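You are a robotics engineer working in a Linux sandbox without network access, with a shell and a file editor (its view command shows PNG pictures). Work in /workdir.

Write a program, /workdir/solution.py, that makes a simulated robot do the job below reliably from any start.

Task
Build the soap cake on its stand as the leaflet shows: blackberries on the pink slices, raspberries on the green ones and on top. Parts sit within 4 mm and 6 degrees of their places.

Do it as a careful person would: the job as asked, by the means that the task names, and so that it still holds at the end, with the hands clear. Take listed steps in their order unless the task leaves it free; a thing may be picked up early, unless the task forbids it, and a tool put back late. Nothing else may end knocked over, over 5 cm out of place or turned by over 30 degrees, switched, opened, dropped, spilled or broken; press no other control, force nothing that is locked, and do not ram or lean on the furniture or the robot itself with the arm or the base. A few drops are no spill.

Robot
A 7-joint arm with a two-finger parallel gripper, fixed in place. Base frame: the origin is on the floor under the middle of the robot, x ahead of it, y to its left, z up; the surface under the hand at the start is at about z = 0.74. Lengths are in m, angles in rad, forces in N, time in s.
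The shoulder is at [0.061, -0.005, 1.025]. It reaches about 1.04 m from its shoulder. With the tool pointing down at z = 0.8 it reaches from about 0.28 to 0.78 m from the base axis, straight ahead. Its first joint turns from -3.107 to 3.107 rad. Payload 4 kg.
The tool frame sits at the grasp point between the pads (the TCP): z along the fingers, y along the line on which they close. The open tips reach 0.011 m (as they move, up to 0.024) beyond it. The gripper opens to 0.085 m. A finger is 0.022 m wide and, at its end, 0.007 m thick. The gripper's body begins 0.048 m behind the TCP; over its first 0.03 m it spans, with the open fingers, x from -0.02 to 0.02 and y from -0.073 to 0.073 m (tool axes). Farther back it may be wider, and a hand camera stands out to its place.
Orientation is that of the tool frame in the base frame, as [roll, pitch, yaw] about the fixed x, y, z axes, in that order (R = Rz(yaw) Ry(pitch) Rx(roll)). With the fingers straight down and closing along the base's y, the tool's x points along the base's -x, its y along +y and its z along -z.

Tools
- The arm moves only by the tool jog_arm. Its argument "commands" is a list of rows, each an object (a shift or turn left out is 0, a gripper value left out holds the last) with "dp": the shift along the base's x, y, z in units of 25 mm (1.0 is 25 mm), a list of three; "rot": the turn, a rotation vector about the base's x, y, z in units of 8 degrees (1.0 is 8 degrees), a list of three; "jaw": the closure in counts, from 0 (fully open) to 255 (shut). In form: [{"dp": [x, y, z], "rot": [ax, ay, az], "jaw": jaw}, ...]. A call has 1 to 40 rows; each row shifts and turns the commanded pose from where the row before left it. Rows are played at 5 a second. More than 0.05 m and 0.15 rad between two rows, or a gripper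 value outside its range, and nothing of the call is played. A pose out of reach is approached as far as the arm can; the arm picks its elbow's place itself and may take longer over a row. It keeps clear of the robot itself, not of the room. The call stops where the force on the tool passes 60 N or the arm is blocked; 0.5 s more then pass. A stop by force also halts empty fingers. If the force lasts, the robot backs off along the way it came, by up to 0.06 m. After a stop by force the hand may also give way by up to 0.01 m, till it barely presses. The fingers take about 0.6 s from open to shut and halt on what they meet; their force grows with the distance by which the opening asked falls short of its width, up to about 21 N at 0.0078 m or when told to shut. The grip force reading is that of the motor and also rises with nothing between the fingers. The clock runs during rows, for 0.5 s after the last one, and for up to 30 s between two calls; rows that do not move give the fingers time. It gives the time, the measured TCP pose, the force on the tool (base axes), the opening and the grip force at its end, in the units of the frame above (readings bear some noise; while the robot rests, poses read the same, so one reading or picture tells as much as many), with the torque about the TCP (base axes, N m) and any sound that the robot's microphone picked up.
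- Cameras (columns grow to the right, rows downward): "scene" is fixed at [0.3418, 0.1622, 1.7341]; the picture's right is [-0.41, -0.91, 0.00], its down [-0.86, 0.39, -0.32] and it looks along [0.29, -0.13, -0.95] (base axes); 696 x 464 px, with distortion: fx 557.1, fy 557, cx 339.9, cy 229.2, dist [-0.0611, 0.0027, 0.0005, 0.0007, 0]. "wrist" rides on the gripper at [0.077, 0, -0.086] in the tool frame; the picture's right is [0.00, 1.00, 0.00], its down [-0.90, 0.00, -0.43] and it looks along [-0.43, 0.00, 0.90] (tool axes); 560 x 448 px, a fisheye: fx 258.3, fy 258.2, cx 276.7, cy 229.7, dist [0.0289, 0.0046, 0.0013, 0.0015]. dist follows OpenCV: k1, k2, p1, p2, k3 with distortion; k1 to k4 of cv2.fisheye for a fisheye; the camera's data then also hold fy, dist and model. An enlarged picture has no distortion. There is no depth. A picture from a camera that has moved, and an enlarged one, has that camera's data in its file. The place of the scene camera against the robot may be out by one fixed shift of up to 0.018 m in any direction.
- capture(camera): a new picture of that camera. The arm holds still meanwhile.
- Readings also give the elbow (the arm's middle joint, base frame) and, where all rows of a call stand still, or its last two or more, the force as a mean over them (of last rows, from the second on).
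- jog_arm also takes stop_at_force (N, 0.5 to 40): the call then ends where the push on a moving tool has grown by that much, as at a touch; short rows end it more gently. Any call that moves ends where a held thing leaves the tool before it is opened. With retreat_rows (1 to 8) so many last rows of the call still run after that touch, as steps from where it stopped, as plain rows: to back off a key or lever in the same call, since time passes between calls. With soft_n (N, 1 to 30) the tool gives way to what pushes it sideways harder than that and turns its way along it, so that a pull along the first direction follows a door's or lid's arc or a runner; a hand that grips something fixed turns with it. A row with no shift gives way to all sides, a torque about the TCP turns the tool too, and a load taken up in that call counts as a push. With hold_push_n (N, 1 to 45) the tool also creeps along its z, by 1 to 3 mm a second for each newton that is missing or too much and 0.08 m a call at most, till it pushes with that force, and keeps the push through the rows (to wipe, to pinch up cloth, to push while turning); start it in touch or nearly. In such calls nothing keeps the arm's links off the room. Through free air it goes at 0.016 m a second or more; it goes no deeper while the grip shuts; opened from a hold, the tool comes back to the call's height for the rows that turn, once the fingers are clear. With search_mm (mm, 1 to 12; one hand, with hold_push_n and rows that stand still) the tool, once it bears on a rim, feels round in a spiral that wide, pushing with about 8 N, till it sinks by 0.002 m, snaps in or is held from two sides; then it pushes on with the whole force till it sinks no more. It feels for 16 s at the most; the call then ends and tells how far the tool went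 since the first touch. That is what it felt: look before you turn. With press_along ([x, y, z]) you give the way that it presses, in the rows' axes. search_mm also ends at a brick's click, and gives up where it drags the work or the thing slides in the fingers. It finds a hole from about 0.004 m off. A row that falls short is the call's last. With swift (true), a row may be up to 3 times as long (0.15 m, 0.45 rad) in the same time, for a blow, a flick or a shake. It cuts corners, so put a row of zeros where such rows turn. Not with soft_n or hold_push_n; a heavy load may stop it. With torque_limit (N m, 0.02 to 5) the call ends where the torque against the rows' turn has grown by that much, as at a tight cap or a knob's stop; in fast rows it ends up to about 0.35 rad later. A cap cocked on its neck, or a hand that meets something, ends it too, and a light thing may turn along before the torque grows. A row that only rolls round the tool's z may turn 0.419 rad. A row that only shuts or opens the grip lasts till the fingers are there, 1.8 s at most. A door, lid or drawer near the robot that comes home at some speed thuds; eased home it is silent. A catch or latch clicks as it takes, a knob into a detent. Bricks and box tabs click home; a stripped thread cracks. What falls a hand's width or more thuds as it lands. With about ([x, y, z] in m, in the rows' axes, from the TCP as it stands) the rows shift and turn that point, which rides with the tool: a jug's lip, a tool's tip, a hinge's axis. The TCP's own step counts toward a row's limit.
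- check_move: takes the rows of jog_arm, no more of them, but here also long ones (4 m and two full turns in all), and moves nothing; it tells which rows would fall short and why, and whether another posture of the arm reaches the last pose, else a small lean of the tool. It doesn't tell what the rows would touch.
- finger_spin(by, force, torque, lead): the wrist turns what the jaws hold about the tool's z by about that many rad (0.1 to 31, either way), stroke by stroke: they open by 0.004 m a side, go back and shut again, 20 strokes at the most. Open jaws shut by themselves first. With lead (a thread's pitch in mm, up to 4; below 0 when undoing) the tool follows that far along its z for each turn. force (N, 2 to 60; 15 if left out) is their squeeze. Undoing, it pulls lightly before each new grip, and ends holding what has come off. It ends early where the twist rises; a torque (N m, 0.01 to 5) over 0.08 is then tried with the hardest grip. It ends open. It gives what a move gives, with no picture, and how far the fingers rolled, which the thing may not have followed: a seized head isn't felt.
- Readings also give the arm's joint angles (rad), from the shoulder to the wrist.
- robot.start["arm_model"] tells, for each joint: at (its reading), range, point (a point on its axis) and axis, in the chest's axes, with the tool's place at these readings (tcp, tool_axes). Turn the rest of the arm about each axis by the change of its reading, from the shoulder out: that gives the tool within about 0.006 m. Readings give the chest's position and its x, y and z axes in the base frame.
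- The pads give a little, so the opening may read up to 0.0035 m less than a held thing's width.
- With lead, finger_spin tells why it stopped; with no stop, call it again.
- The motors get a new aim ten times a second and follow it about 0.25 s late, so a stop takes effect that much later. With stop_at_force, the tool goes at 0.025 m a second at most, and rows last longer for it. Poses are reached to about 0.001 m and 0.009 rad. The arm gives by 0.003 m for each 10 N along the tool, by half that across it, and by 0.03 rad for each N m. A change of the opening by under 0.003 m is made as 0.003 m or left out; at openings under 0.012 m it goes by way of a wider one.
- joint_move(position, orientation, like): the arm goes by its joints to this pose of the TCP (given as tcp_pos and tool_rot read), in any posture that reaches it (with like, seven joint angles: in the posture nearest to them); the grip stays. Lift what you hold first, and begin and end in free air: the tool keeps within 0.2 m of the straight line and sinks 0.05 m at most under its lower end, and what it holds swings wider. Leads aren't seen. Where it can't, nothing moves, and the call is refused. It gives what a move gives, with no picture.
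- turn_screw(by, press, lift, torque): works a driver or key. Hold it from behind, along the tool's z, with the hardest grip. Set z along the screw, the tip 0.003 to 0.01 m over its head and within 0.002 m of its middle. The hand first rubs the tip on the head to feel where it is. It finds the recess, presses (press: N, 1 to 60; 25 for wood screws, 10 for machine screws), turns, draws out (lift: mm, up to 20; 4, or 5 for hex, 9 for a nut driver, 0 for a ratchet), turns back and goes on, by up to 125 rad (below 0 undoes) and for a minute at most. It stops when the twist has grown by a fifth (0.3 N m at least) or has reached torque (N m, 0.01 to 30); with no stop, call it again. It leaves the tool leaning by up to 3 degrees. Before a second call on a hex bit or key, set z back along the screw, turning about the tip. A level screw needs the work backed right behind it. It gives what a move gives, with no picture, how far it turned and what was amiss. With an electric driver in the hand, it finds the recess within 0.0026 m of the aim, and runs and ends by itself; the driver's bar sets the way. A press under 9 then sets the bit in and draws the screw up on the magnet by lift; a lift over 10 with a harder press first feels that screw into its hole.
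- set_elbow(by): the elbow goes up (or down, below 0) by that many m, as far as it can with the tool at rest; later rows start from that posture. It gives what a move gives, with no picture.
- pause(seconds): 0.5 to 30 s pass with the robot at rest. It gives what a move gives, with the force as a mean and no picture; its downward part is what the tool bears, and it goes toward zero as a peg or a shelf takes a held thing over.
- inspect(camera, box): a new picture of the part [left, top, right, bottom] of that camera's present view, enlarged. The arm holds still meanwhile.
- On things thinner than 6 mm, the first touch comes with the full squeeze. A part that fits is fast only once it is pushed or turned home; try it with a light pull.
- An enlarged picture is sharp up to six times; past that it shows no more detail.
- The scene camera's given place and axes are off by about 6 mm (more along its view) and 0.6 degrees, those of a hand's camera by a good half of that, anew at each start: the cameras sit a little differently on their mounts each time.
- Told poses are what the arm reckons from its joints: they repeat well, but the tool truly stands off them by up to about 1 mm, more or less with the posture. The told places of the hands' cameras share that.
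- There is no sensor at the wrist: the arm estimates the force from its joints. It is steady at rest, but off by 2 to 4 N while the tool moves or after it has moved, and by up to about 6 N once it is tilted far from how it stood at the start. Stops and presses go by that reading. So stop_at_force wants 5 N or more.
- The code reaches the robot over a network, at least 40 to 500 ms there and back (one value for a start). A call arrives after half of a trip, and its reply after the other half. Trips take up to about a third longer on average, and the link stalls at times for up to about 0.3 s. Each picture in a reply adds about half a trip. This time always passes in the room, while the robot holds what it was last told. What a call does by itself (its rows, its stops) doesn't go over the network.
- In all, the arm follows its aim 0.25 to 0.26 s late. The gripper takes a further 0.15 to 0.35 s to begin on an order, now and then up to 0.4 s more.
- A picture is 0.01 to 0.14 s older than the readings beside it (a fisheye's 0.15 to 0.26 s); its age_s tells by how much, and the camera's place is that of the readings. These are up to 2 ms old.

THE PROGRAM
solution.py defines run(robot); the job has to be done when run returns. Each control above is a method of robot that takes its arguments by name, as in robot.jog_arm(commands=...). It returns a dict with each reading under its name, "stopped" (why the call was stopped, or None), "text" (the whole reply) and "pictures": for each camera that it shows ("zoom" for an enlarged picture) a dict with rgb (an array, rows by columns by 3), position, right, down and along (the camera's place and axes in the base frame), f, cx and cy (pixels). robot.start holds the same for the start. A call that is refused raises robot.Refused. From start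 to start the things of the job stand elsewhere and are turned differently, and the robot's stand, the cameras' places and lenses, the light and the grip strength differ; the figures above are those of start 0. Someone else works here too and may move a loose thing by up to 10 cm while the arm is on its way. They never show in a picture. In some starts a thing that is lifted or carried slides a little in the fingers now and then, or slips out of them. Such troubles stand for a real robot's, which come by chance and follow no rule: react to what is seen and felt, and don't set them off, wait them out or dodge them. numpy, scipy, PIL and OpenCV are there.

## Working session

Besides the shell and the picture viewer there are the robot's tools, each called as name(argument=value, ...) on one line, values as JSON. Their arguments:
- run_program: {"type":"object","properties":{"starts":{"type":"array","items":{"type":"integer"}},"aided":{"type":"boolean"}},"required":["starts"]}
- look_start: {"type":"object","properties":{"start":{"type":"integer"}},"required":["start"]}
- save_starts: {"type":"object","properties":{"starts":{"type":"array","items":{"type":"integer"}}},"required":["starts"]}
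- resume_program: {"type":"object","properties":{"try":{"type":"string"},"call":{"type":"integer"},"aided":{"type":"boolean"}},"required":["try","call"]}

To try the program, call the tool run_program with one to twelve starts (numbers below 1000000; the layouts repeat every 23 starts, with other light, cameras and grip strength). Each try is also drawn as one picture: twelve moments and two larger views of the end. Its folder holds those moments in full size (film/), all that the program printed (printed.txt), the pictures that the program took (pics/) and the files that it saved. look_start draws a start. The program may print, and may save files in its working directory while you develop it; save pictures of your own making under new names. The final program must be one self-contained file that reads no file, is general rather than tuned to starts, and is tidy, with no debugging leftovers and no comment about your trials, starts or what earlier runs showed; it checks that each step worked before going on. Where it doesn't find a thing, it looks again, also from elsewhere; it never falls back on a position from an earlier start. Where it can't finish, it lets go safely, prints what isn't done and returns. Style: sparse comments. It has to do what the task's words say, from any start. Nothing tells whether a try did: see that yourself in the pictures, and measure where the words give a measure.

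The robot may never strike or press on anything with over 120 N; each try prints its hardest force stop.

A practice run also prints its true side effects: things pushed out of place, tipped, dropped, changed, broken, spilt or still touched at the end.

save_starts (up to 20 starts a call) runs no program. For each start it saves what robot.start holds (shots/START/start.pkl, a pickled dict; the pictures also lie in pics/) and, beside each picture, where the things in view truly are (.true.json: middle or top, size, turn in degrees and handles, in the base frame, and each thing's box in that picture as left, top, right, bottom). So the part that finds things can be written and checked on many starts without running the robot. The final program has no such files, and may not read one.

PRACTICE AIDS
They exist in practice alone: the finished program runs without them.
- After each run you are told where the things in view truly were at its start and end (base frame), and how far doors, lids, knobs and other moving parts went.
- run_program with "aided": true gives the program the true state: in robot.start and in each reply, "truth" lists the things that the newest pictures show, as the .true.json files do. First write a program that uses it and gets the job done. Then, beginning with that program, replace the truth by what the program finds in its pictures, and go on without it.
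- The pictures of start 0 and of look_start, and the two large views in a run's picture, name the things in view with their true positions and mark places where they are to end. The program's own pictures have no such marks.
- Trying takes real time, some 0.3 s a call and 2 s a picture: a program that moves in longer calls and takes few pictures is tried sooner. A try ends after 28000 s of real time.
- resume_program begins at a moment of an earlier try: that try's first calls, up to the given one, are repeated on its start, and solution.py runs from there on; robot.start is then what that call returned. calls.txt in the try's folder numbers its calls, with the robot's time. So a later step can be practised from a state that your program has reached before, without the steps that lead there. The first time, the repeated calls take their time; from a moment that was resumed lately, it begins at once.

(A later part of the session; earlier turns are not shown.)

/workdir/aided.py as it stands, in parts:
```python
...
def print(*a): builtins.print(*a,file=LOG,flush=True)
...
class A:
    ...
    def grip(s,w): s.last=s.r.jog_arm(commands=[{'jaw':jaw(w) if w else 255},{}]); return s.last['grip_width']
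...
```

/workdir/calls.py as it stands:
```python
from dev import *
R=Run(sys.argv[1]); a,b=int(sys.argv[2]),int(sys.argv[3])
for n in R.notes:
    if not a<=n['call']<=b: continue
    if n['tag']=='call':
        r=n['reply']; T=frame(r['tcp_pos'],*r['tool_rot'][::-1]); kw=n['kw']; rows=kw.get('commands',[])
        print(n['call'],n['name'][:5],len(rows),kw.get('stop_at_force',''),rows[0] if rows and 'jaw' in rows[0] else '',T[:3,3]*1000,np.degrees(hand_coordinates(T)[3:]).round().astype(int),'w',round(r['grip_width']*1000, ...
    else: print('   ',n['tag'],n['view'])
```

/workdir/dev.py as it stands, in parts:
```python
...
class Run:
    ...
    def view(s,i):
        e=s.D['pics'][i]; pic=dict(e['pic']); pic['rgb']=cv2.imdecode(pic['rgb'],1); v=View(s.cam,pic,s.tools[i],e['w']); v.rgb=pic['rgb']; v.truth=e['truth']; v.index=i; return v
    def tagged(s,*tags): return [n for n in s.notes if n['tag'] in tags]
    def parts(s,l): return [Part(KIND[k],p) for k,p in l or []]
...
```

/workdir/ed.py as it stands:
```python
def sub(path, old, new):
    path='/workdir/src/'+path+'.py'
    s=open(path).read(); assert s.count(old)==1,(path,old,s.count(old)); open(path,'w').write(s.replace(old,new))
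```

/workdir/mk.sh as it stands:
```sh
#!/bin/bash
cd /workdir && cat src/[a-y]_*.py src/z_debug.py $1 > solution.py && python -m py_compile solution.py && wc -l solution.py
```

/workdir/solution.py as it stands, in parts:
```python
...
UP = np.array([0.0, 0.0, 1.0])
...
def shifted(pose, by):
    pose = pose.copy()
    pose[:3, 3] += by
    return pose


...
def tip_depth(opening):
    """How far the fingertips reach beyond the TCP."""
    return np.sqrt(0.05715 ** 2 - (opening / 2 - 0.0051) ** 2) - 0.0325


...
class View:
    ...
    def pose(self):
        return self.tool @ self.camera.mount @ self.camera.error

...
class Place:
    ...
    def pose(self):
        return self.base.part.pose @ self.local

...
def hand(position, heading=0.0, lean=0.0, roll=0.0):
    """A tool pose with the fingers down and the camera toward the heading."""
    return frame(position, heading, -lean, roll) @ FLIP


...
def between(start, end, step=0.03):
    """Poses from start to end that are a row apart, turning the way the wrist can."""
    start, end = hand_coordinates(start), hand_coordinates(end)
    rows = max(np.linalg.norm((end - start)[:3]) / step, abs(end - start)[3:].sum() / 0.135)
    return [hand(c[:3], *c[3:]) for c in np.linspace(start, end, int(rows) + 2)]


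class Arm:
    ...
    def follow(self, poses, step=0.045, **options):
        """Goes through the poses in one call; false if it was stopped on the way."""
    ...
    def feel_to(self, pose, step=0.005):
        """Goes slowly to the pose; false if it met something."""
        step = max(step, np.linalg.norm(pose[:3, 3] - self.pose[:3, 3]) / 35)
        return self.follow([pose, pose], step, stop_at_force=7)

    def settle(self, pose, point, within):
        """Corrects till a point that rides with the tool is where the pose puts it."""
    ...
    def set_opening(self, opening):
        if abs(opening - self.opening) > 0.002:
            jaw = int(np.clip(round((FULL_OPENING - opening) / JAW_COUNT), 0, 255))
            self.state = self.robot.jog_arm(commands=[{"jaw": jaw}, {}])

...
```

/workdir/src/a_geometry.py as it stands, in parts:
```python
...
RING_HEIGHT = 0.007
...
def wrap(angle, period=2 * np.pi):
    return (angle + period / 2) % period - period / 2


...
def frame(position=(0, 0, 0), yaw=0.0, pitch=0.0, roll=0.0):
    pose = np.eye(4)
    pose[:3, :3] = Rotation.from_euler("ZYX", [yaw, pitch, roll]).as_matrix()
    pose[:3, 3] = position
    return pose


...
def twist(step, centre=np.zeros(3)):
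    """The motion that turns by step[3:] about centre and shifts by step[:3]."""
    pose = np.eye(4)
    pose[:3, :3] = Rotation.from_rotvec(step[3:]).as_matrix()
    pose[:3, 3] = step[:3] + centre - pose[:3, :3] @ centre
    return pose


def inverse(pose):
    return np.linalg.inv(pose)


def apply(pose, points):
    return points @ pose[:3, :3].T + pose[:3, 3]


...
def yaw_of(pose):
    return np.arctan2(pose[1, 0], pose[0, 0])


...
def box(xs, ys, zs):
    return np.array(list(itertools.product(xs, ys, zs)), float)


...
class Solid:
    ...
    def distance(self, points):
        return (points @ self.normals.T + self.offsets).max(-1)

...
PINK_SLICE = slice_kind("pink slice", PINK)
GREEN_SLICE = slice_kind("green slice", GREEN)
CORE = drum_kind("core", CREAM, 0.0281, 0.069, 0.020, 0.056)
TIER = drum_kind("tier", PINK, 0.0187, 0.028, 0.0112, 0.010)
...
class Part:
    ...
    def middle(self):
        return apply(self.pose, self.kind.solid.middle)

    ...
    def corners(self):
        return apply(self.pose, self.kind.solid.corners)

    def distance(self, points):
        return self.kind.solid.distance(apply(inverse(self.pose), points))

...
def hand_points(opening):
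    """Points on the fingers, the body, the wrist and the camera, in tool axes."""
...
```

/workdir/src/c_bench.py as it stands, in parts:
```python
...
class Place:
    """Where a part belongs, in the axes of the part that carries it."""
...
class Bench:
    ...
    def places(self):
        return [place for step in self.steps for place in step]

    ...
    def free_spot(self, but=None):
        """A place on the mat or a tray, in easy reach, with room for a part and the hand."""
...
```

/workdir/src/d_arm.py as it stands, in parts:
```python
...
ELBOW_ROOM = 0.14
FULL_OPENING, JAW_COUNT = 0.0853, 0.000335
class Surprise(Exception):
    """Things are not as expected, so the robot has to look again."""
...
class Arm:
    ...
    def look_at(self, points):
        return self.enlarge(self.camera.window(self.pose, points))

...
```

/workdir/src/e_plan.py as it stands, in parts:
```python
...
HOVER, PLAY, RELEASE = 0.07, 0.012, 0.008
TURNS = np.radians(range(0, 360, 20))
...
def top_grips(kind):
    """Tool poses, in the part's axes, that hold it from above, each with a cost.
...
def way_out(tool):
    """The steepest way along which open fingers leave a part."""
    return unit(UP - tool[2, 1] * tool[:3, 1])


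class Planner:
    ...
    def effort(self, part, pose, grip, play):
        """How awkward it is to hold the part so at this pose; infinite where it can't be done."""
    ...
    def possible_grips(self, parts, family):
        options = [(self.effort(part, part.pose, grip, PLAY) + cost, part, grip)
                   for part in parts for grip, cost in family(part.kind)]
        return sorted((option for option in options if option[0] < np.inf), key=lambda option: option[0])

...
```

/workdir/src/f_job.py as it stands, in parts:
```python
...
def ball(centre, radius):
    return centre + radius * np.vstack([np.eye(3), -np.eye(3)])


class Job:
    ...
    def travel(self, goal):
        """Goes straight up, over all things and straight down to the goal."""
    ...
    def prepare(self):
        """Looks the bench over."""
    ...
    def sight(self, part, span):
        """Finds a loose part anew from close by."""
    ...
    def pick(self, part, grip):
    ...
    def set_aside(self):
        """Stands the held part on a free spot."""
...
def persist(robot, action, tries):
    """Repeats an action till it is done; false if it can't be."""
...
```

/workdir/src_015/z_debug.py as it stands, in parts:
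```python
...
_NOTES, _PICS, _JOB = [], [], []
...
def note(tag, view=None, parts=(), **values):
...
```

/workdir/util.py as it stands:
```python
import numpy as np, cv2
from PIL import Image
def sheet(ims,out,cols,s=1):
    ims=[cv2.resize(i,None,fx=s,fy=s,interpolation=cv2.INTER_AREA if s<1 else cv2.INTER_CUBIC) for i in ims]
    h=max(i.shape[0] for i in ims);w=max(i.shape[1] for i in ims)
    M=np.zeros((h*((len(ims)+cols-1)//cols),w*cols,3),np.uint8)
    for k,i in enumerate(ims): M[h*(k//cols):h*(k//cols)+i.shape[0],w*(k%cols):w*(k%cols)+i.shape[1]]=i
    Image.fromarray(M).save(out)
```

View /workdir/v.png

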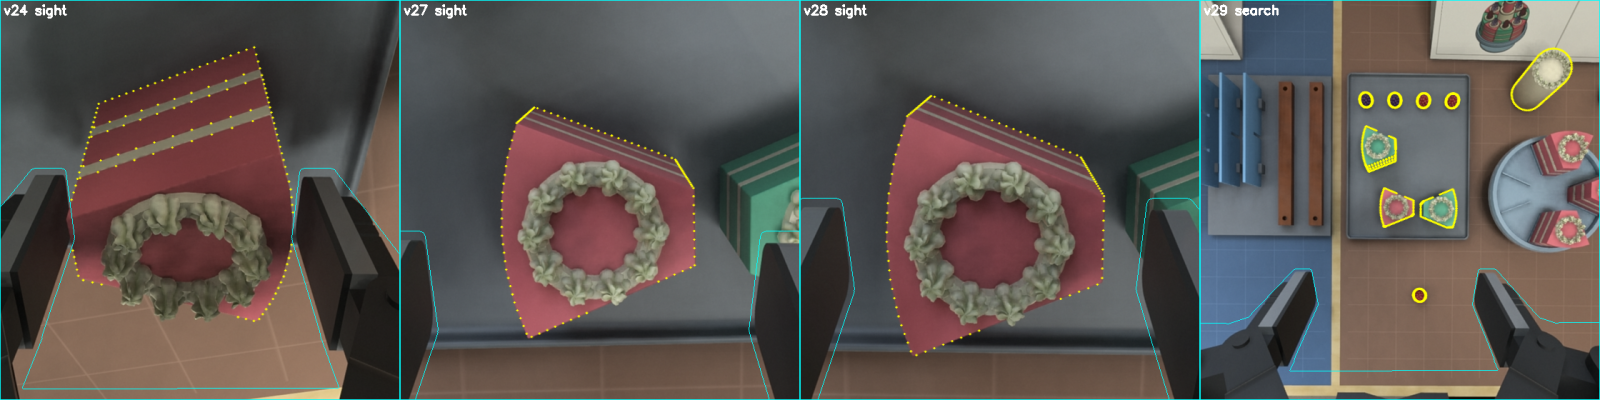

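```bash
cd /workdir && python calls.py 021_start1 94 103 | cut -c1-250; python - <<'E'
from dev import *
R=Run('021_start1'); n=[n for n in R.tagged('call') if n['call']==101][0]; r=n['reply']; print({k:r[k] for k in('tcp_pos','tool_rot','grip_width','force','wrist_torque')})
tool=frame(r['tcp_pos'],*r['tool_rot'][::-1]); s=R.tagged('sight')[-1]
for p in R.parts(s['loose']):
    if np.linalg.norm(p.middle-tool[:3,3])<0.1: print(p.kind.name,p.middle*1000,np.degrees(yaw_of(p.pose)),p.distance(apply(tool,hand_points(r['grip_width']))).min()*1000)
print([ (t['name'],t['centre'],t['size']) for t in R.view(28).truth if 'slice' in t['name']][:3])
import collections
for f in sorted(glob.glob('runs/02[01]*/log.txt')): print(f[5:16],sum('fingers met' in l for l in open(f)),end='; ')
E
```

```text
    cake 26
    measure 26
95 jog_a 10   [520.1 172.6 868. ] [-43   6   0] w 59.7 el [ 265  117 1373] [-0.4, -0.3, 1.2] 
96 jog_a 10   [535.6 285.4 862.4] [-2 17  0] w 59.7 el [ 255  147 1366] [0.2, -0.2, 0.7] 
97 jog_a 2  {'jaw': 64} [535.6 285.2 861.7] [-2 17  0] w 63.7 el [ 254  149 1365] [-0.5, -0.2, 0.3] 
    sight 27
99 jog_a 8 7  [535.8 284.  826.5] [ 0 17  0] w 63.7 el [ 270  159 1353] [-0.9, 0.1, 1.4] 
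    sight 28
101 jog_a 8 7  [535.5 284.7 805.6] [ 0 17  0] w 63.7 el [ 278  168 1343] [0.6, 0.8, 2.3] stopped in row 6: the force on the tool 
102 jog_a 3   [534.3 284.8 862.1] [ 1 17  0] w 63.7 el [ 255  146 1367] [-0.6, 0.4, -0.4] 
    surprise None
103 jog_a 13   [ 466.6  284.1 1049.7] [ 0 25  0] w 63.7 el [ 129   69 1433] [0.4, 0.3, 0.1] 
{'tcp_pos': [0.5355, 0.2847, 0.8056], 'tool_rot': [-3.138, -0.3, 0.007], 'grip_width': 0.0637, 'force': [0.6, 0.8, 2.3], 'wrist_torque': [0.06, 0.17, 0.07]}
green slice [535.1 217.6 771. ] -90.15704600818218 2.3525853345494827
pink slice [536.6 284.5 771. ] 90.49576725145614 5.646928135433403
[('pink cake slice', [0.536, 0.284, 0.771], [0.052, 0.06, 0.054]), ('green cake slice', [0.631, 0.314, 0.771], [0.052, 0.06, 0.054]), ('pink cake slice', [0.504, 0.043, 0.813], [0.052, 0.06, 0.054])]
020_start3/ 0; 020_start5/ 0; 020_start6/ 0; 020_start7/ 0; 020_start8/ 0; 020_start9/ 0; 021_start0/ 0; 021_start1/ 1; 021_start10 0; 021_start11 0; 021_start2/ 0; 021_start4/ 0; 
```

```bash
cd /workdir && head -c 600 runs/021_start1/calls.txt | head -3; sed -n '98,103p' runs/021_start1/calls.txt | cut -c1-150; cat src/[a-e]_*.py > solution.py; cat >> solution.py <<'E'

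def run(robot):
    arm = Arm.__new__(Arm); arm.robot, arm.state = robot, robot.start
    print(arm.state["tcp_pos"], arm.opening)
    for lean in (0.3, 0.0):
        for y in (0.2885, 0.2865, 0.2847, 0.2830, 0.2810):
            top = hand((0.5355, y, 0.826), 0, lean)
            arm.follow([top] * 2); arm.settle(top, np.zeros(3), 0.0005)
            ok = arm.feel_to(shifted(top, -0.04 * UP), 0.002)
            s = arm.state
            print(lean, y, ok, s["tcp_pos"], s["force"], s["wrist_torque"])
            arm.follow([top] * 2, 0.015)
E
```

```text
1 7.3 s joint_move
2 10.2 s jog_arm
3 10.4 s inspect
98 171.7 s inspect
99 174.3 s jog_arm
100 174.5 s inspect
101 176.7 s jog_arm
102 178.0 s jog_arm
103 181.3 s jog_arm
```

resume_program(try="021_start1", call=99, aided=true)

```text
start 1: the program ran to its end; ended at 270 s after 46 calls; force stops 0; side effects: none; picture: runs/022_start1/film.png
truly, at the start (base frame, m): cake stand middle [0.56, 0.041, 0.766], turned -91.0 degrees; pink cake slice middle [0.534, 0.314, 0.771], turned 90.0 degrees; soap blackberry middle [0.724, 0.34, 0.754], turned -90.0 degrees; green cake slice middle [0.631, 0.314, 0.771], turned 90.0 degrees; big soap raspberry middle [0.724, 0.24, 0.754], turned -90.0 degrees; pink cake slice middle [0.413, -0.263, 0.771], turned -105.0 degrees; soap blackberry middle [0.724, 0.29, 0.754], turned -90.0 degrees; green cake slice middle [0.531, -0.193, 0.771], turned 75.0 degrees; big soap raspberry middle [0.724, 0.19, 0.754], turned -90.0 degrees; pink cake slice middle [0.507, -0.288, 0.771], turned -105.0 degrees; soap blackberry middle [0.628, -0.192, 0.754], turned -105.0 degrees; green cake slice middle [0.438, -0.169, 0.771], turned 75.0 degrees; big soap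 raspberry middle [0.603, -0.288, 0.754], turned -105.0 degrees; pink cake slice middle [0.631, 0.216, 0.771], turned -90.0 degrees; soap blackberry middle [0.615, -0.24, 0.754], turned -105.0 degrees; green cake slice middle [0.534, 0.216, 0.771], turned -90.0 degrees
truly, at the end (base frame, m): cake stand middle [0.56, 0.041, 0.766], turned -91.0 degrees; pink cake slice middle [0.536, 0.284, 0.771], turned 91.0 degrees; soap blackberry middle [0.724, 0.34, 0.754], turned -90.0 degrees; green cake slice middle [0.631, 0.314, 0.771], turned 90.0 degrees; big soap raspberry middle [0.724, 0.24, 0.754], turned -90.0 degrees; pink cake slice middle [0.504, 0.043, 0.813], turned 179.0 degrees; soap blackberry middle [0.724, 0.29, 0.754], turned -90.0 degrees; green cake slice middle [0.531, -0.193, 0.771], turned 75.0 degrees; big soap raspberry middle [0.724, 0.19, 0.754], turned -90.0 degrees; pink cake slice middle [0.615, 0.04, 0.813], turned -1.0 degrees; soap blackberry middle [0.628, -0.192, 0.754], turned -105.0 degrees; green cake slice middle [0.438, -0.169, 0.771], turned 75.0 degrees; big soap raspberry middle [0.603, -0.288, 0.754], turned -105.0 degrees; pink cake slice middle [0.559, -0.015, 0.813], turned -91.0 degrees; soap blackberry middle [0.615, -0.24, 0.754], turned -105.0 degrees; green cake slice middle [0.534, 0.208, 0.771], turned -89.0 degrees
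[0.536, 0.284, 0.8264] 0.0637
0.3 0.2885 True [0.5352, 0.2878, 0.7856] [0.3, 0.3, 0.8] [-0.01, 0.17, 0.11]
0.3 0.2865 True [0.5355, 0.2863, 0.7855] [-0.2, -0.1, 0.9] [-0.1, 0.31, 0.21]
0.3 0.2847 True [0.5358, 0.2851, 0.7857] [-0.5, -0.1, 0.2] [-0.04, -0.02, 0.11]
0.3 0.283 True [0.535, 0.2831, 0.7853] [-0.5, 0.6, 0.8] [-0.11, 0.0, 0.24]
0.3 0.281 True [0.5353, 0.2811, 0.7858] [0.0, -0.2, 1.1] [0.18, 0.1, 0.18]
0.0 0.2885 True [0.5357, 0.2885, 0.7858] [-0.5, 0.0, 1.1] [-0.07, 0.08, 0.08]
0.0 0.2865 True [0.5363, 0.2864, 0.7857] [-0.4, -0.1, 0.7] [-0.11, -0.02, 0.26]
0.0 0.2847 True [0.5349, 0.2852, 0.7861] [0.0, -0.3, 0.8] [0.1, 0.17, 0.28]
0.0 0.283 True [0.5355, 0.283, 0.7861] [-0.3, 0.4, 0.5] [-0.09, 0.02, 0.18]
0.0 0.281 True [0.5357, 0.2806, 0.7857] [-1.0, 1.3, 0.7] [-0.16, -0.13, 0.05]
```

```bash
cd /workdir && cat src/[a-e]_*.py > solution.py; cat >> solution.py <<'E'

def run(robot):
    arm = Arm.__new__(Arm); arm.robot, arm.state = robot, robot.start
    top = hand((0.534, 0.2825, 0.826), 0, 0)
    arm.follow([top] * 2); arm.settle(top, np.zeros(3), 0.0005)
    for d in (1, 3, 6, 9, 12, 16, 20, 25, 30, 35):
        goal = top.copy(); goal[2, 3] = 0.791 - d / 1000 + tip_depth(arm.opening)
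        ok = arm.settle(goal, np.zeros(3), 0.0004)
        t = robot.inspect(camera="wrist", box=[180, 120, 420, 360])["truth"]
        g = [t for t in t if t["name"].startswith("green") and t["centre"][0] < 0.56 and t["centre"][1] > 0.1][0]
        print(d, ok, round((arm.pose[1, 3] - arm.opening / 2 - g["centre"][1] - 0.026) * 1000, 1), g["centre"][1], g["tilt"], end=" | ")
    arm.follow([top] * 2, 0.015)
    print()
    for turn, dz in ((0, 0.001), (np.pi / 2, 0.001), (0.8, 0.0025), (0.3, 0.004)):
        t = robot.inspect(camera="wrist", box=[180, 120, 420, 360])["truth"]
        p = min(t, key=lambda t: np.linalg.norm(np.array(t["centre"]) - [0.536, 0.284, 0.771]))
        print("before", p["centre"], p["yaw"], end=" ")
        goal = hand((p["centre"][0], p["centre"][1] + 0.0012, 0.791 + dz + tip_depth(0.039)), turn)
        arm.set_opening(0.052)
        arm.follow(between(arm.pose, shifted(goal, 0.02 * UP)) + [shifted(goal, 0.02 * UP)])
        arm.settle(goal, np.zeros(3), 0.0005)
        arm.set_opening(0)
        w = arm.opening
        arm.follow([shifted(goal, 0.08 * UP)] * 2, 0.03)
        arm.follow([shifted(goal, [0.0, 0.06, 0.08]), shifted(goal, 0.08 * UP)] * 2, 0.03)
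        pic = robot.inspect(camera="wrist", box=[180, 160, 380, 360])["pictures"]["zoom"]["rgb"]
        cv2.imwrite(f"ring{turn:.1f}.png", pic[..., ::-1])
        print("width", w, arm.opening, arm.state["force"])
        arm.feel_to(goal)
        arm.set_opening(0.052)
        arm.follow([shifted(goal, 0.04 * UP)] * 2)
E
```

```text
(no output)
```

resume_program(try="021_start1", call=99, aided=true)

```text
start 1: the program ran to its end; ended at 312 s after 101 calls; force stops 0; side effects: none; picture: runs/023_start1/film.png
truly, at the start (base frame, m): cake stand middle [0.56, 0.041, 0.766], turned -91.0 degrees; pink cake slice middle [0.534, 0.314, 0.771], turned 90.0 degrees; soap blackberry middle [0.724, 0.34, 0.754], turned -90.0 degrees; green cake slice middle [0.631, 0.314, 0.771], turned 90.0 degrees; big soap raspberry middle [0.724, 0.24, 0.754], turned -90.0 degrees; pink cake slice middle [0.413, -0.263, 0.771], turned -105.0 degrees; soap blackberry middle [0.724, 0.29, 0.754], turned -90.0 degrees; green cake slice middle [0.531, -0.193, 0.771], turned 75.0 degrees; big soap raspberry middle [0.724, 0.19, 0.754], turned -90.0 degrees; pink cake slice middle [0.507, -0.288, 0.771], turned -105.0 degrees; soap blackberry middle [0.628, -0.192, 0.754], turned -105.0 degrees; green cake slice middle [0.438, -0.169, 0.771], turned 75.0 degrees; big soap raspberry middle [0.603, -0.288, 0.754], turned -105.0 degrees; pink cake slice middle [0.631, 0.216, 0.771], turned -90.0 degrees; soap blackberry middle [0.615, -0.24, 0.754], turned -105.0 degrees; green cake slice middle [0.534, 0.216, 0.771], turned -90.0 degrees
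truly, at the end (base frame, m): cake stand middle [0.56, 0.041, 0.766], turned -91.0 degrees; pink cake slice middle [0.537, 0.274, 0.771], turned 88.0 degrees; soap blackberry middle [0.724, 0.34, 0.754], turned -90.0 degrees; green cake slice middle [0.631, 0.314, 0.771], turned 90.0 degrees; big soap raspberry middle [0.724, 0.24, 0.754], turned -90.0 degrees; pink cake slice middle [0.504, 0.043, 0.813], turned 179.0 degrees; soap blackberry middle [0.724, 0.29, 0.754], turned -90.0 degrees; green cake slice middle [0.531, -0.193, 0.771], turned 75.0 degrees; big soap raspberry middle [0.724, 0.19, 0.754], turned -90.0 degrees; pink cake slice middle [0.615, 0.04, 0.813], turned -1.0 degrees; soap blackberry middle [0.628, -0.192, 0.754], turned -105.0 degrees; green cake slice middle [0.438, -0.169, 0.771], turned 75.0 degrees; big soap raspberry middle [0.603, -0.288, 0.754], turned -105.0 degrees; pink cake slice middle [0.559, -0.015, 0.813], turned -91.0 degrees; soap blackberry middle [0.615, -0.24, 0.754], turned -105.0 degrees; green cake slice middle [0.534, 0.206, 0.771], turned -90.0 degrees
1 True 8.8 0.216 0 | 3 True 8.5 0.216 0 | 6 True 8.6 0.215 1 | 9 True 2.8 0.22 14 | 12 True 1.7 0.219 17 | 16 False 16.2 0.207 0 | 20 True 18.8 0.206 0 | 25 True 18.2 0.206 0 | 30 True 18.3 0.206 0 | 35 True 18.7 0.206 0 | 
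before [0.534, 0.282, 0.771] 90.0 width 0.0376 0.0 [0.1, 2.1, 0.1]
before [0.535, 0.281, 0.771] 90.0 width 0.036 0.0 [-1.1, 0.7, -0.4]
before [0.534, 0.281, 0.771] 89.0 width 0.0347 0.0 [-0.4, 1.5, -0.3]
before [0.534, 0.281, 0.771] 82.0 width 0.0343 0.0 [-0.6, 0.1, 0.2]
```

```bash
cd /workdir && grep -n "kind.width\|\.width" src/*.py | cut -c1-170
```

```text
src/a_geometry.py:149:        self.width, self.grip_height, self.seat = width, grip_height, seat
src/e_plan.py:20:        grip = frame(yaw=turn) @ hand(corner, 0, lean) @ frame((side, 0, -tip_depth(kind.width)))
src/e_plan.py:31:            yield hand(widest, turn, lean) @ frame((aside, 0, depth - tip_depth(kind.width))), cost
src/e_plan.py:52:        points = apply(tool, np.vstack([hand_points(part.kind.width + more) for more in (0, play)]))
src/e_plan.py:68:            above = max(RING_HEIGHT + 0.0012 - apply(grip, hand_points(part.kind.width))[:, 2].min(), 0)
src/e_plan.py:90:            drop = max(foot + 0.0012 - apply(pose @ grip, hand_points(kind.width + RELEASE))[:, 2].min(), 0)
src/f_job.py:33:        if self.held and self.arm.opening < self.held.kind.width - 0.005:
src/f_job.py:318:        arm.set_opening(min(arm.opening, kind.width + PLAY))
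src/f_job.py:320:        arm.set_opening(kind.width + PLAY)
src/f_job.py:331:        if abs(arm.opening - kind.width) > (0.005 if part.doubtful else 0.003):
src/f_job.py:333:            arm.set_opening(max(arm.opening + RELEASE, kind.width + PLAY))
src/f_job.py:346:        arm.set_opening(part.kind.width + RELEASE)
```

```bash
cd /workdir && cat > e1.py <<'E'
from ed import sub
sub('a_geometry','''    def add_spots(self, points, normals, colour, area):''','''    def across(self, grip):
        """The width between the pads of a tool with this pose in the part's axes."""
        return self.width if self.round or abs(grip[0, 1]) > 0.7 else SLICE_BREADTH

    def add_spots(self, points, normals, colour, area):''')
sub('a_geometry','''SLICE_RADIUS = 0.056
''','''SLICE_RADIUS, SLICE_BREADTH = 0.056, 0.060
''')
sub('a_geometry','''    pad = box((-0.011, 0.011), (y, y + 0.012), [z - 0.032])
''','''    heel = box((-0.011, 0.011), (y, y + 0.014), [z - 0.007])
    pad = box((-0.011, 0.011), (y, y + 0.016), [z - 0.032])
''')
sub('a_geometry','''((tip, pad), (pad, joint), (link, root))''','''((tip, heel), (heel, pad), (pad, joint), (link, root))''')
sub('e_plan','''    The more the hand leans, the nearer the pads' lowest corner comes to the part's axis."""''','''    The more the hand leans, the nearer the pads' lowest corner comes to the part's axis.
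    A slice that is hemmed in at its nose or back can be taken by its two outer corners."""''')
sub('e_plan','''            yield shifted(grip, (RING_HEIGHT + 0.001 - kind.grip_height) * UP), 20
''','''            yield shifted(grip, (RING_HEIGHT + 0.001 - kind.grip_height) * UP), 20
        if not kind.round:
            yield frame((0.019, 0, 0), np.pi / 2) @ grip, 20 + 3 * abs(lean)
''')
sub('e_plan','''        self.bench, self.camera = bench, camera
''','''        self.bench, self.camera = bench, camera
        self.snags = []   # tool poses on the way to which the fingers met something
''')
sub('e_plan','''        if reach > 1 or room < ELBOW_ROOM:
            return np.inf
        points = apply(tool, np.vstack([hand_points(part.kind.width + more) for more in (0, play)]))''','''        snags = sum(np.linalg.norm((tool - snag)[:3, 3]) < 0.02 and abs(tool[:3, 1] @ snag[:3, 1]) > 0.9
                    for snag in self.snags)
        if reach > 1 or room < ELBOW_ROOM or snags > 1:
            return np.inf
        points = apply(tool, np.vstack([hand_points(part.kind.across(grip) + more) for more in (0, play)]))''')
sub('e_plan','''        cramped = 0.004 / gap + 20 * max(0.2 - room, 0)''','''        cramped = 0.004 / gap + 20 * max(0.2 - room, 0) + 5 * snags''')
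sub('e_plan','''        if grip[2, 2] > -0.75 or part.doubtful:''','''        if grip[2, 2] > -0.75 or part.doubtful or part.kind.across(grip) != part.kind.width:''')
sub('e_plan','''hand_points(kind.width + RELEASE))[:, 2].min(), 0)''','''hand_points(kind.across(grip) + RELEASE))[:, 2].min(), 0)''')
sub('f_job','''        arm, kind = self.arm, part.kind

        def tool(height):
            return shifted(part.pose @ grip, height * way_out(part.pose @ grip))

        arm.set_opening(min(arm.opening, kind.width + PLAY))
        self.travel(tool(HOVER))
        arm.set_opening(kind.width + PLAY)
        self.sight(part, 0.012)
        for height in (HOVER / 2, 0):
            if not arm.feel_to(tool(height)):
                arm.follow([tool(HOVER)] * 2)
''','''        arm, kind, width = self.arm, part.kind, part.kind.across(grip)

        def tool(height):
            return shifted(part.pose @ grip, height * way_out(part.pose @ grip))

        arm.set_opening(min(arm.opening, width + PLAY))
        self.travel(tool(HOVER))
        arm.set_opening(width + PLAY)
        self.sight(part, 0.012)
        if self.planner.effort(part, part.pose, grip, PLAY) == np.inf:
            raise Surprise(f"the {kind.name} needs another grip")
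        for height in (HOVER / 2, 0):
            if not arm.feel_to(tool(height)):
                arm.follow([tool(HOVER)] * 2)
                self.planner.snags.append(tool(0))
''')
sub('f_job','''        if abs(arm.opening - kind.width) > (0.005''','''        if abs(arm.opening - width) > (0.005''')
sub('f_job','''max(arm.opening + RELEASE, kind.width + PLAY)''','''max(arm.opening + RELEASE, width + PLAY)''')
sub('f_job','''        arm.set_opening(part.kind.width + RELEASE)''','''        arm.set_opening(part.kind.across(inverse(self.in_hand)) + RELEASE)''')
E
python e1.py; cat > x3.py <<'E'

def _run(robot):
    job = Job(robot)
    job.prepare()
    bench = job.bench
    bench.lacks = lambda kind: False
    for place in bench.steps[0][1:]:
        place.kind = TIER
    bench.steps = [bench.steps[0][:1]]
    for _ in range(6):
        if persist(robot, job.advance, 1) or bench.places[0].part:
            break
E
./mk.sh x3.py; python - <<'E'
from dev import *
for g,c in list(top_grips(PINK_SLICE))[:4]: print(c,g[:3,3]*1000,g[:3,1],PINK_SLICE.across(g))
print(np.ptp(PINK_SLICE.body.corners,axis=0)*1000, PINK_SLICE.body.corners[PINK_SLICE.body.corners[:,1].argmax()]*1000)
E
```

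```text
1856 solution.py
0 [ 0.   0.  45.7] [-1. -0.  0.] 0.052
20 [19.   0.  45.7] [ 0. -1.  0.] 0.06
0.44999999999999996 [ 0.  -0.1 47.1] [-1. -0.  0.] 0.052
20.45 [19.1  0.  47.1] [ 0. -1.  0.] 0.06
[52. 60. 47.] [20.3 30.   0. ]
```

```bash
cd /workdir && ./mk.sh
```

```text
1844 solution.py
```

run_program(starts=[1,5], aided=true)

```text
start 1: the program ran to its end; ended at 797 s after 448 calls; force stops 0; side effects: none; picture: runs/024_start1/film.png
truly, at the start (base frame, m): cake stand middle [0.56, 0.041, 0.766], turned -91.0 degrees; pink cake slice middle [0.534, 0.314, 0.771], turned 90.0 degrees; soap blackberry middle [0.724, 0.34, 0.754], turned -90.0 degrees; green cake slice middle [0.631, 0.314, 0.771], turned 90.0 degrees; big soap raspberry middle [0.724, 0.24, 0.754], turned -90.0 degrees; pink cake slice middle [0.413, -0.263, 0.771], turned -105.0 degrees; soap blackberry middle [0.724, 0.29, 0.754], turned -90.0 degrees; green cake slice middle [0.531, -0.193, 0.771], turned 75.0 degrees; big soap raspberry middle [0.724, 0.19, 0.754], turned -90.0 degrees; pink cake slice middle [0.507, -0.288, 0.771], turned -105.0 degrees; soap blackberry middle [0.628, -0.192, 0.754], turned -105.0 degrees; green cake slice middle [0.438, -0.169, 0.771], turned 75.0 degrees; big soap raspberry middle [0.603, -0.288, 0.754], turned -105.0 degrees; pink cake slice middle [0.631, 0.216, 0.771], turned -90.0 degrees; soap blackberry middle [0.615, -0.24, 0.754], turned -105.0 degrees; green cake slice middle [0.534, 0.216, 0.771], turned -90.0 degrees
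truly, at the end (base frame, m): cake stand middle [0.56, 0.041, 0.766], turned -91.0 degrees; pink cake slice middle [0.56, 0.097, 0.813], turned 89.0 degrees; soap blackberry middle [0.503, 0.041, 0.844], turned -152.0 degrees; green cake slice middle [0.521, 0.082, 0.813], turned 134.0 degrees; big soap raspberry middle [0.519, 0.002, 0.844], turned -50.0 degrees; pink cake slice middle [0.503, 0.042, 0.813], turned 179.0 degrees; soap blackberry middle [0.559, -0.016, 0.844], turned -177.0 degrees; green cake slice middle [0.6, 0.08, 0.813], turned 44.0 degrees; big soap raspberry middle [0.52, 0.082, 0.844], turned -167.0 degrees; pink cake slice middle [0.616, 0.04, 0.813], turned -1.0 degrees; soap blackberry middle [0.561, 0.099, 0.844], turned 42.0 degrees; green cake slice middle [0.52, 0.002, 0.813], turned -136.0 degrees; big soap raspberry middle [0.601, 0.08, 0.844], turned -18.0 degrees; pink cake slice middle [0.559, -0.015, 0.813], turned -91.0 degrees; soap blackberry middle [0.618, 0.04, 0.844], turned -26.0 degrees; green cake slice middle [0.599, 0.0, 0.813], turned -47.0 degrees
The cake is built.

start 5: the program ran to its end; ended at 917 s after 539 calls; force stops 0; side effects: none; picture: runs/024_start5/film.png
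truly, at the start (base frame, m): cake stand middle [0.573, 0.144, 0.766], turned -88.0 degrees; pink cake slice middle [0.465, 0.417, 0.771], turned 89.0 degrees; soap blackberry middle [0.655, 0.441, 0.754], turned -91.0 degrees; green cake slice middle [0.562, 0.416, 0.771], turned 89.0 degrees; big soap raspberry middle [0.653, 0.341, 0.754], turned -91.0 degrees; pink cake slice middle [0.522, -0.179, 0.771], turned -92.0 degrees; soap blackberry middle [0.654, 0.391, 0.754], turned -91.0 degrees; green cake slice middle [0.623, -0.085, 0.771], turned 88.0 degrees; big soap raspberry middle [0.653, 0.291, 0.754], turned -91.0 degrees; pink cake slice middle [0.619, -0.183, 0.771], turned -92.0 degrees; soap blackberry middle [0.717, -0.063, 0.754], turned -92.0 degrees; green cake slice middle [0.526, -0.081, 0.771], turned 88.0 degrees; big soap raspberry middle [0.713, -0.163, 0.754], turned -92.0 degrees; pink cake slice middle [0.56, 0.319, 0.771], turned -91.0 degrees; soap blackberry middle [0.715, -0.113, 0.754], turned -92.0 degrees; green cake slice middle [0.463, 0.32, 0.771], turned -91.0 degrees
truly, at the end (base frame, m): cake stand middle [0.573, 0.144, 0.766], turned -88.0 degrees; pink cake slice middle [0.571, 0.2, 0.813], turned 91.0 degrees; soap blackberry middle [0.515, 0.143, 0.844], turned -150.0 degrees; green cake slice middle [0.614, 0.106, 0.813], turned -44.0 degrees; big soap raspberry middle [0.531, 0.185, 0.844], turned -131.0 degrees; pink cake slice middle [0.517, 0.142, 0.813], turned -178.0 degrees; soap blackberry middle [0.575, 0.087, 0.844], turned 154.0 degrees; green cake slice middle [0.611, 0.185, 0.813], turned 47.0 degrees; big soap raspberry middle [0.615, 0.105, 0.844], turned 159.0 degrees; pink cake slice middle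 [0.629, 0.146, 0.813], turned 2.0 degrees; soap blackberry middle [0.571, 0.2, 0.844], turned -105.0 degrees; green cake slice middle [0.532, 0.183, 0.813], turned 136.0 degrees; big soap raspberry middle [0.612, 0.187, 0.844], turned 1.0 degrees; pink cake slice middle [0.575, 0.088, 0.813], turned -88.0 degrees; soap blackberry middle [0.63, 0.145, 0.844], turned 8.0 degrees; green cake slice middle [0.534, 0.103, 0.813], turned -133.0 degrees
Looking again: the pink slice slipped out of the fingers.
Looking again: the green slice slipped out of the fingers.
The cake is built.
```

```bash
cd /workdir && python score.py 024_start{1,5}; cat > x3.py <<'E'

def truth_near(job, point):
    job.arm.look_at(ball(point, 0.08))
    T = _PICS[-1]["truth"]
    t = min(T, key=lambda t: np.linalg.norm(np.array(t["centre"]) - point))
    if np.linalg.norm(np.array(t["centre"]) - point) < 0.05:
        note("truth", c=np.array(t["centre"]) * 1000, tilt=t["tilt"], yaw=t["yaw"], name=t["name"])


def topple(job, part, rng, corner=False, angle=1.1):
    arm, bench = job.arm, job.bench
    options = [o for o in job.planner.possible_grips([part], top_grips) if (o[0] > 20) == corner]
    job.pick(*options[0][1:])
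    spot = bench.free_spot()
    grip = inverse(job.in_hand)
    best, yaw = (np.inf, None), rng.uniform(0, 6.3)
    for y, sign in itertools.product(TURNS, (1, -1)):
        pose = frame(spot, y) @ twist(np.r_[0, 0, 0, sign * angle * grip[:3, 1]])
        if corner and pose[2, 0] > 0:
            continue
        low = min(apply(pose, part.kind.body.corners)[:, 2].min(), apply(pose @ grip, hand_points(0.085))[:, 2].min())
        pose = shifted(pose, (spot[2] + 0.004 - low) * UP)
        e = job.planner.effort(part, pose, grip, RELEASE) + 3 * abs(wrap(np.arctan2(pose[1, 2], pose[0, 2]) - yaw))
        if e < best[0]:
            best = e, pose
    job.travel(best[1] @ grip)
    job.held = None
    arm.set_opening(FULL_OPENING)
    arm.follow([shifted(arm.pose, 0.08 * UP)] * 2, 0.015)
    job.last_seen = spot
    truth_near(job, spot + 0.02 * UP)


def _run(robot):
    job = Job(robot)
    job.prepare()
    arm, bench = job.arm, job.bench
    rng = np.random.default_rng(int(robot.start["tcp_pos"][0] * 1e4))
    steps, ground = bench.steps, bench.steps[0][0].base
    slots = iter(steps[0] + steps[1])
    stock, bench.loose, done = bench.loose, [], []
    real_leaflet = bench.leaflet
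    for kind, corner in TESTS:
        part = min((p for p in stock if p.kind is kind), key=lambda p: np.linalg.norm(p.middle[:2] - [0.6, 0]))
        stock.remove(part)
        bench.leaflet, bench.loose = real_leaflet + stock, [part]
        place = steps[2][0] if kind is CORE else Place(kind, ground, next(slots).local)
        bench.steps = done + [[place]]
        note("TEST", kind=kind.name, corner=corner)
        try:
            topple(job, part, rng, corner)
        except Surprise as e:
            note("surprise", why=str(e))
        job.check_cake = lambda: setattr(job, "unchecked", False)
        ok = persist(robot, job.advance, 12)
        note("RESULT", kind=kind.name, ok=ok, placed=bool(place.part))
        if job.held:
            job.set_aside()
        stock += bench.loose
        if place.part:
            done.append([place])


TESTS = [(PINK_SLICE, False), (GREEN_SLICE, True), (TIER, False), (CORE, False)]
E
./mk.sh x3.py
```

```text
024_start1 slice n=8 1.0mm 1deg berry n=7 1.1mm 0deg | own n 19 max 0.44 top [0.29, 0.44, 0.27] | The cake is built.
024_start5 slice n=8 0.8mm 1deg berry n=7 2.1mm 0deg | own n 19 max 0.64 top [0.12, 0.64, 0.57] | The cake is built.
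1908 solution.py
```

run_program(starts=[2,7], aided=true)

```text
start 2: the program ran to its end; ended at 710 s after 350 calls; force stops 0; side effects: none; picture: runs/025_start2/film.png
truly, at the start (base frame, m): cake stand middle [0.598, 0.02, 0.766], turned -90.0 degrees; pink cake slice middle [0.504, 0.323, 0.771], turned 90.0 degrees; soap blackberry middle [0.694, 0.349, 0.754], turned -90.0 degrees; green cake slice middle [0.601, 0.323, 0.771], turned 90.0 degrees; big soap raspberry middle [0.694, 0.249, 0.754], turned -90.0 degrees; pink cake slice middle [0.475, -0.286, 0.771], turned -89.0 degrees; soap blackberry middle [0.694, 0.299, 0.754], turned -90.0 degrees; green cake slice middle [0.57, -0.187, 0.771], turned 91.0 degrees; big soap raspberry middle [0.694, 0.199, 0.754], turned -90.0 degrees; pink cake slice middle [0.572, -0.284, 0.771], turned -89.0 degrees; soap blackberry middle [0.662, -0.159, 0.754], turned -89.0 degrees; green cake slice middle [0.473, -0.189, 0.771], turned 91.0 degrees; big soap raspberry middle [0.664, -0.259, 0.754], turned -89.0 degrees; pink cake slice middle [0.601, 0.225, 0.771], turned -90.0 degrees; soap blackberry middle [0.663, -0.209, 0.754], turned -89.0 degrees; green cake slice middle [0.504, 0.225, 0.771], turned -90.0 degrees
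truly, at the end (base frame, m): cake stand middle [0.599, 0.021, 0.766], turned -90.0 degrees; pink cake slice middle [0.504, 0.323, 0.771], turned 90.0 degrees; soap blackberry middle [0.694, 0.349, 0.754], turned -90.0 degrees; green cake slice middle [0.601, 0.323, 0.771], turned 90.0 degrees; big soap raspberry middle [0.694, 0.249, 0.754], turned -90.0 degrees; pink cake slice middle [0.475, -0.286, 0.771], turned -89.0 degrees; soap blackberry middle [0.694, 0.299, 0.754], turned -90.0 degrees; green cake slice middle [0.429, -0.014, 0.766], turned 168.0 degrees; big soap raspberry middle [0.694, 0.199, 0.754], turned -90.0 degrees; pink cake slice middle [0.572, -0.284, 0.771], turned -89.0 degrees; soap blackberry middle [0.662, -0.159, 0.754], turned -89.0 degrees; green cake slice middle [0.473, -0.189, 0.771], turned 91.0 degrees; big soap raspberry middle [0.664, -0.259, 0.754], turned -89.0 degrees; pink cake slice middle [0.421, 0.253, 0.76], turned -157.0 degrees; soap blackberry middle [0.663, -0.209, 0.754], turned -89.0 degrees; green cake slice middle [0.504, 0.225, 0.771], turned -90.0 degrees
Giving up: no pink slice can be taken.
Giving up: no green slice can be taken.
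Looking again: the fingers met something.
Looking again: the tier is not held well.
Looking again: the fingers met something.
Looking again: the tier is not held well.
Looking again: the tier is not held well.
Looking again: the core needs another grip.

start 7: the program ran to its end; ended at 723 s after 321 calls; force stops 0; side effects: none; picture: runs/025_start7/film.png
truly, at the start (base frame, m): cake stand middle [0.547, 0.036, 0.766], turned -95.0 degrees; pink cake slice middle [0.534, 0.314, 0.771], turned 90.0 degrees; soap blackberry middle [0.724, 0.34, 0.754], turned -90.0 degrees; green cake slice middle [0.631, 0.314, 0.771], turned 90.0 degrees; big soap raspberry middle [0.724, 0.24, 0.754], turned -90.0 degrees; pink cake slice middle [0.445, -0.328, 0.771], turned -66.0 degrees; soap blackberry middle [0.724, 0.29, 0.754], turned -90.0 degrees; green cake slice middle [0.494, -0.199, 0.771], turned 114.0 degrees; big soap raspberry middle [0.724, 0.19, 0.754], turned -90.0 degrees; pink cake slice middle [0.534, -0.288, 0.771], turned -66.0 degrees; soap blackberry middle [0.568, -0.137, 0.754], turned -66.0 degrees; green cake slice middle [0.405, -0.239, 0.771], turned 114.0 degrees; big soap raspberry middle [0.609, -0.228, 0.754], turned -66.0 degrees; pink cake slice middle [0.631, 0.216, 0.771], turned -90.0 degrees; soap blackberry middle [0.588, -0.183, 0.754], turned -66.0 degrees; green cake slice middle [0.534, 0.216, 0.771], turned -90.0 degrees
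truly, at the end (base frame, m): cake stand middle [0.547, 0.036, 0.766], turned -95.0 degrees; pink cake slice middle [0.534, 0.318, 0.771], turned 91.0 degrees; soap blackberry middle [0.724, 0.34, 0.754], turned -90.0 degrees; green cake slice middle [0.631, 0.314, 0.771], turned 90.0 degrees; big soap raspberry middle [0.724, 0.24, 0.754], turned -90.0 degrees; pink cake slice middle [0.445, -0.328, 0.771], turned -66.0 degrees; soap blackberry middle [0.724, 0.29, 0.754], turned -90.0 degrees; green cake slice middle [0.494, -0.199, 0.771], turned 114.0 degrees; big soap raspberry middle [0.724, 0.19, 0.754], turned -90.0 degrees; pink cake slice middle [0.534, -0.288, 0.771], turned -66.0 degrees; soap blackberry middle [0.568, -0.137, 0.754], turned -66.0 degrees; green cake slice middle [0.405, -0.239, 0.771], turned 114.0 degrees; big soap raspberry middle [0.609, -0.228, 0.754], turned -66.0 degrees; pink cake slice middle [0.603, 0.031, 0.813], turned -5.0 degrees; soap blackberry middle [0.588, -0.183, 0.754], turned -66.0 degrees; green cake slice middle [0.42, 0.265, 0.766], turned 32.0 degrees
Giving up: no green slice can be taken.
Looking again: the core is not held well.
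Looking again: the core is not where it was.
```

```bash
cd /workdir && for r in 025_start2 025_start7; do echo == $r; grep -E "TEST|RESULT|truth|locate|surprise|stuck|aside|gripped|bad grip|STOP|Error" runs/$r/log.txt | sed -e 's/stopped in row.*got//' -e 's/  */ /g' | cut -c1-140; done
```

```text
== 025_start2
c23 TEST kind=pink slice corner=False
c32 gripped opening=0.0524 slack=[-0.3 0.1 0.7] lean=0
c37 truth c=[422.0 253.0 760.0] tilt=90 yaw=-157.00 name=pink cake slice
c49 locate v15 pink slice [422.0, 253.2, 759.7] match=0.91 tilt=90.45 n=3
c49 stuck why=no pink slice can be taken
c49 RESULT kind=pink slice ok=False placed=False
c49 TEST kind=green slice corner=True
c59 gripped opening=0.0605 slack=[0.2 0.0 1.1] lean=0
c64 truth c=[429.0 -14.0 766.0] tilt=90 yaw=168.00 name=green cake slice
c81 locate v23 green slice [429.8, -14.0, 766.5] match=0.89 tilt=90.06 n=3
c81 stuck why=no green slice can be taken
c81 RESULT kind=green slice ok=False placed=False
c81 TEST kind=tier corner=False
c91 gripped opening=0.0389 slack=[-0.2 0.6 0.8] lean=0.15
c111 locate v31 tier [432.5, 141.0, 759.4] match=0.93 tilt=90.15 n=3
c119 STOP jog_arm [0.428, 0.1484, 0.7755] [1.2, 1.7, 2.3] []
c120 surprise why=the fingers met something
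c137 locate v37 tier [432.5, 141.0, 759.2] match=0.91 tilt=90.31 n=3
c156 bad grip opening=0
c158 surprise why=the tier is not held well
c173 locate v44 tier [432.4, 140.9, 758.5] match=0.97 tilt=91.55 n=3
c179 STOP jog_arm [0.4278, 0.1485, 0.7761] [0.5, 1.2, 0.6] []
c180 surprise why=the fingers met something
c194 locate v50 tier [432.2, 140.8, 758.5] match=0.96 tilt=91.56 n=3
c211 bad grip opening=0
c213 surprise why=the tier is not held well
c224 locate v57 tier [432.8, 140.5, 758.5] match=0.89 tilt=86.77 n=3
c241 bad grip opening=0
c243 surprise why=the tier is not held well
c254 locate v64 tier [432.9, 140.6, 757.9] match=0.85 tilt=85.12 n=3
c263 gripped opening=0.0389 slack=[0.2 0.1 0.4] lean=0.26
c276 RESULT kind=tier ok=True placed=True
c276 TEST kind=core corner=False
c285 gripped opening=0.0552 slack=[0.9 0.0 0.3] lean=0.15
c310 locate v77 core [414.7, 156.4, 767.4] match=0.93 tilt=89.92 n=3
c314 surprise why=the core needs another grip
c323 gripped opening=0.0564 slack=[0.5 -0.1 0.6] lean=0.90
c329 STOP jog_arm [0.4647, 0.1138, 0.8136] [1.2, -2.5, -0.9] []
c331 aside core [459.5, 124.0, 779.1] tilt=0.22
c342 gripped opening=0.0557 slack=[-0.5 -0.0 0.8] lean=1.49e-08
c350 RESULT kind=core ok=True placed=True
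== 025_start7
c24 TEST kind=pink slice corner=False
c33 gripped opening=0.0525 slack=[0.2 0.0 0.1] lean=0
c38 truth c=[368.0 323.0 760.0] tilt=90 yaw=47.00 name=pink cake slice
c51 locate v15 pink slice [368.3, 322.7, 760.2] match=0.92 tilt=90.00 n=3
c60 gripped opening=0.0525 slack=[-0.2 -0.1 0.1] lean=1.31
c71 aside pink slice [402.9, 300.8, 770.8] tilt=6.70
c79 gripped opening=0.0525 slack=[-0.3 -0.0 0.4] lean=0
c92 RESULT kind=pink slice ok=True placed=True
c92 TEST kind=green slice corner=True
c101 gripped opening=0.0604 slack=[0.2 0.5 0.3] lean=0
c106 truth c=[423.0 267.0 766.0] tilt=90 yaw=-148.00 name=green cake slice
c120 locate v32 green slice [423.4, 266.7, 766.6] match=0.87 tilt=90.45 n=3
c120 stuck why=no green slice can be taken
c120 RESULT kind=green slice ok=False placed=False
c120 TEST kind=tier corner=False
c130 gripped opening=0.037 slack=[-0.3 0.3 0.5] lean=0
c150 locate v40 tier [525.1, 229.2, 763.4] match=0.81 tilt=87.43 n=3
c160 gripped opening=0.037 slack=[0.7 0.4 0.3] lean=1.05
c165 STOP jog_arm [0.5305, 0.2114, 0.7751] [-2.6, -0.4, -1.4] []
c167 aside tier [540.6, 203.0, 767.6] tilt=0.75
c178 gripped opening=0.0383 slack=[-0.5 -0.4 -0.4] lean=1.49e-08
c186 RESULT kind=tier ok=True placed=True
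c186 TEST kind=core corner=False
c195 gripped opening=0.0554 slack=[0.4 0.8 0.9] lean=0.15
c220 locate v57 core [535.6, 250.1, 771.4] match=0.72 tilt=88.03 n=3
c241 bad grip opening=0
c243 surprise why=the core is not held well
c258 locate v64 core [535.8, 251.6, 768.9] match=0.73 tilt=81.03 n=3
c266 surprise why=the core is not where it was
c284 locate v71 core [535.5, 250.5, 771.6] match=0.93 tilt=86.32 n=3
c294 gripped opening=0.0554 slack=[-0.6 -0.4 0.1] lean=0.79
c300 STOP jog_arm [0.5353, 0.2107, 0.7927] [-1.2, 0.6, -2.4] []
c302 aside core [539.9, 203.7, 784.5] tilt=0.08204
c313 gripped opening=0.0561 slack=[-0.1 -0.4 0.8] lean=1.49e-08
c321 RESULT kind=core ok=True placed=True
```

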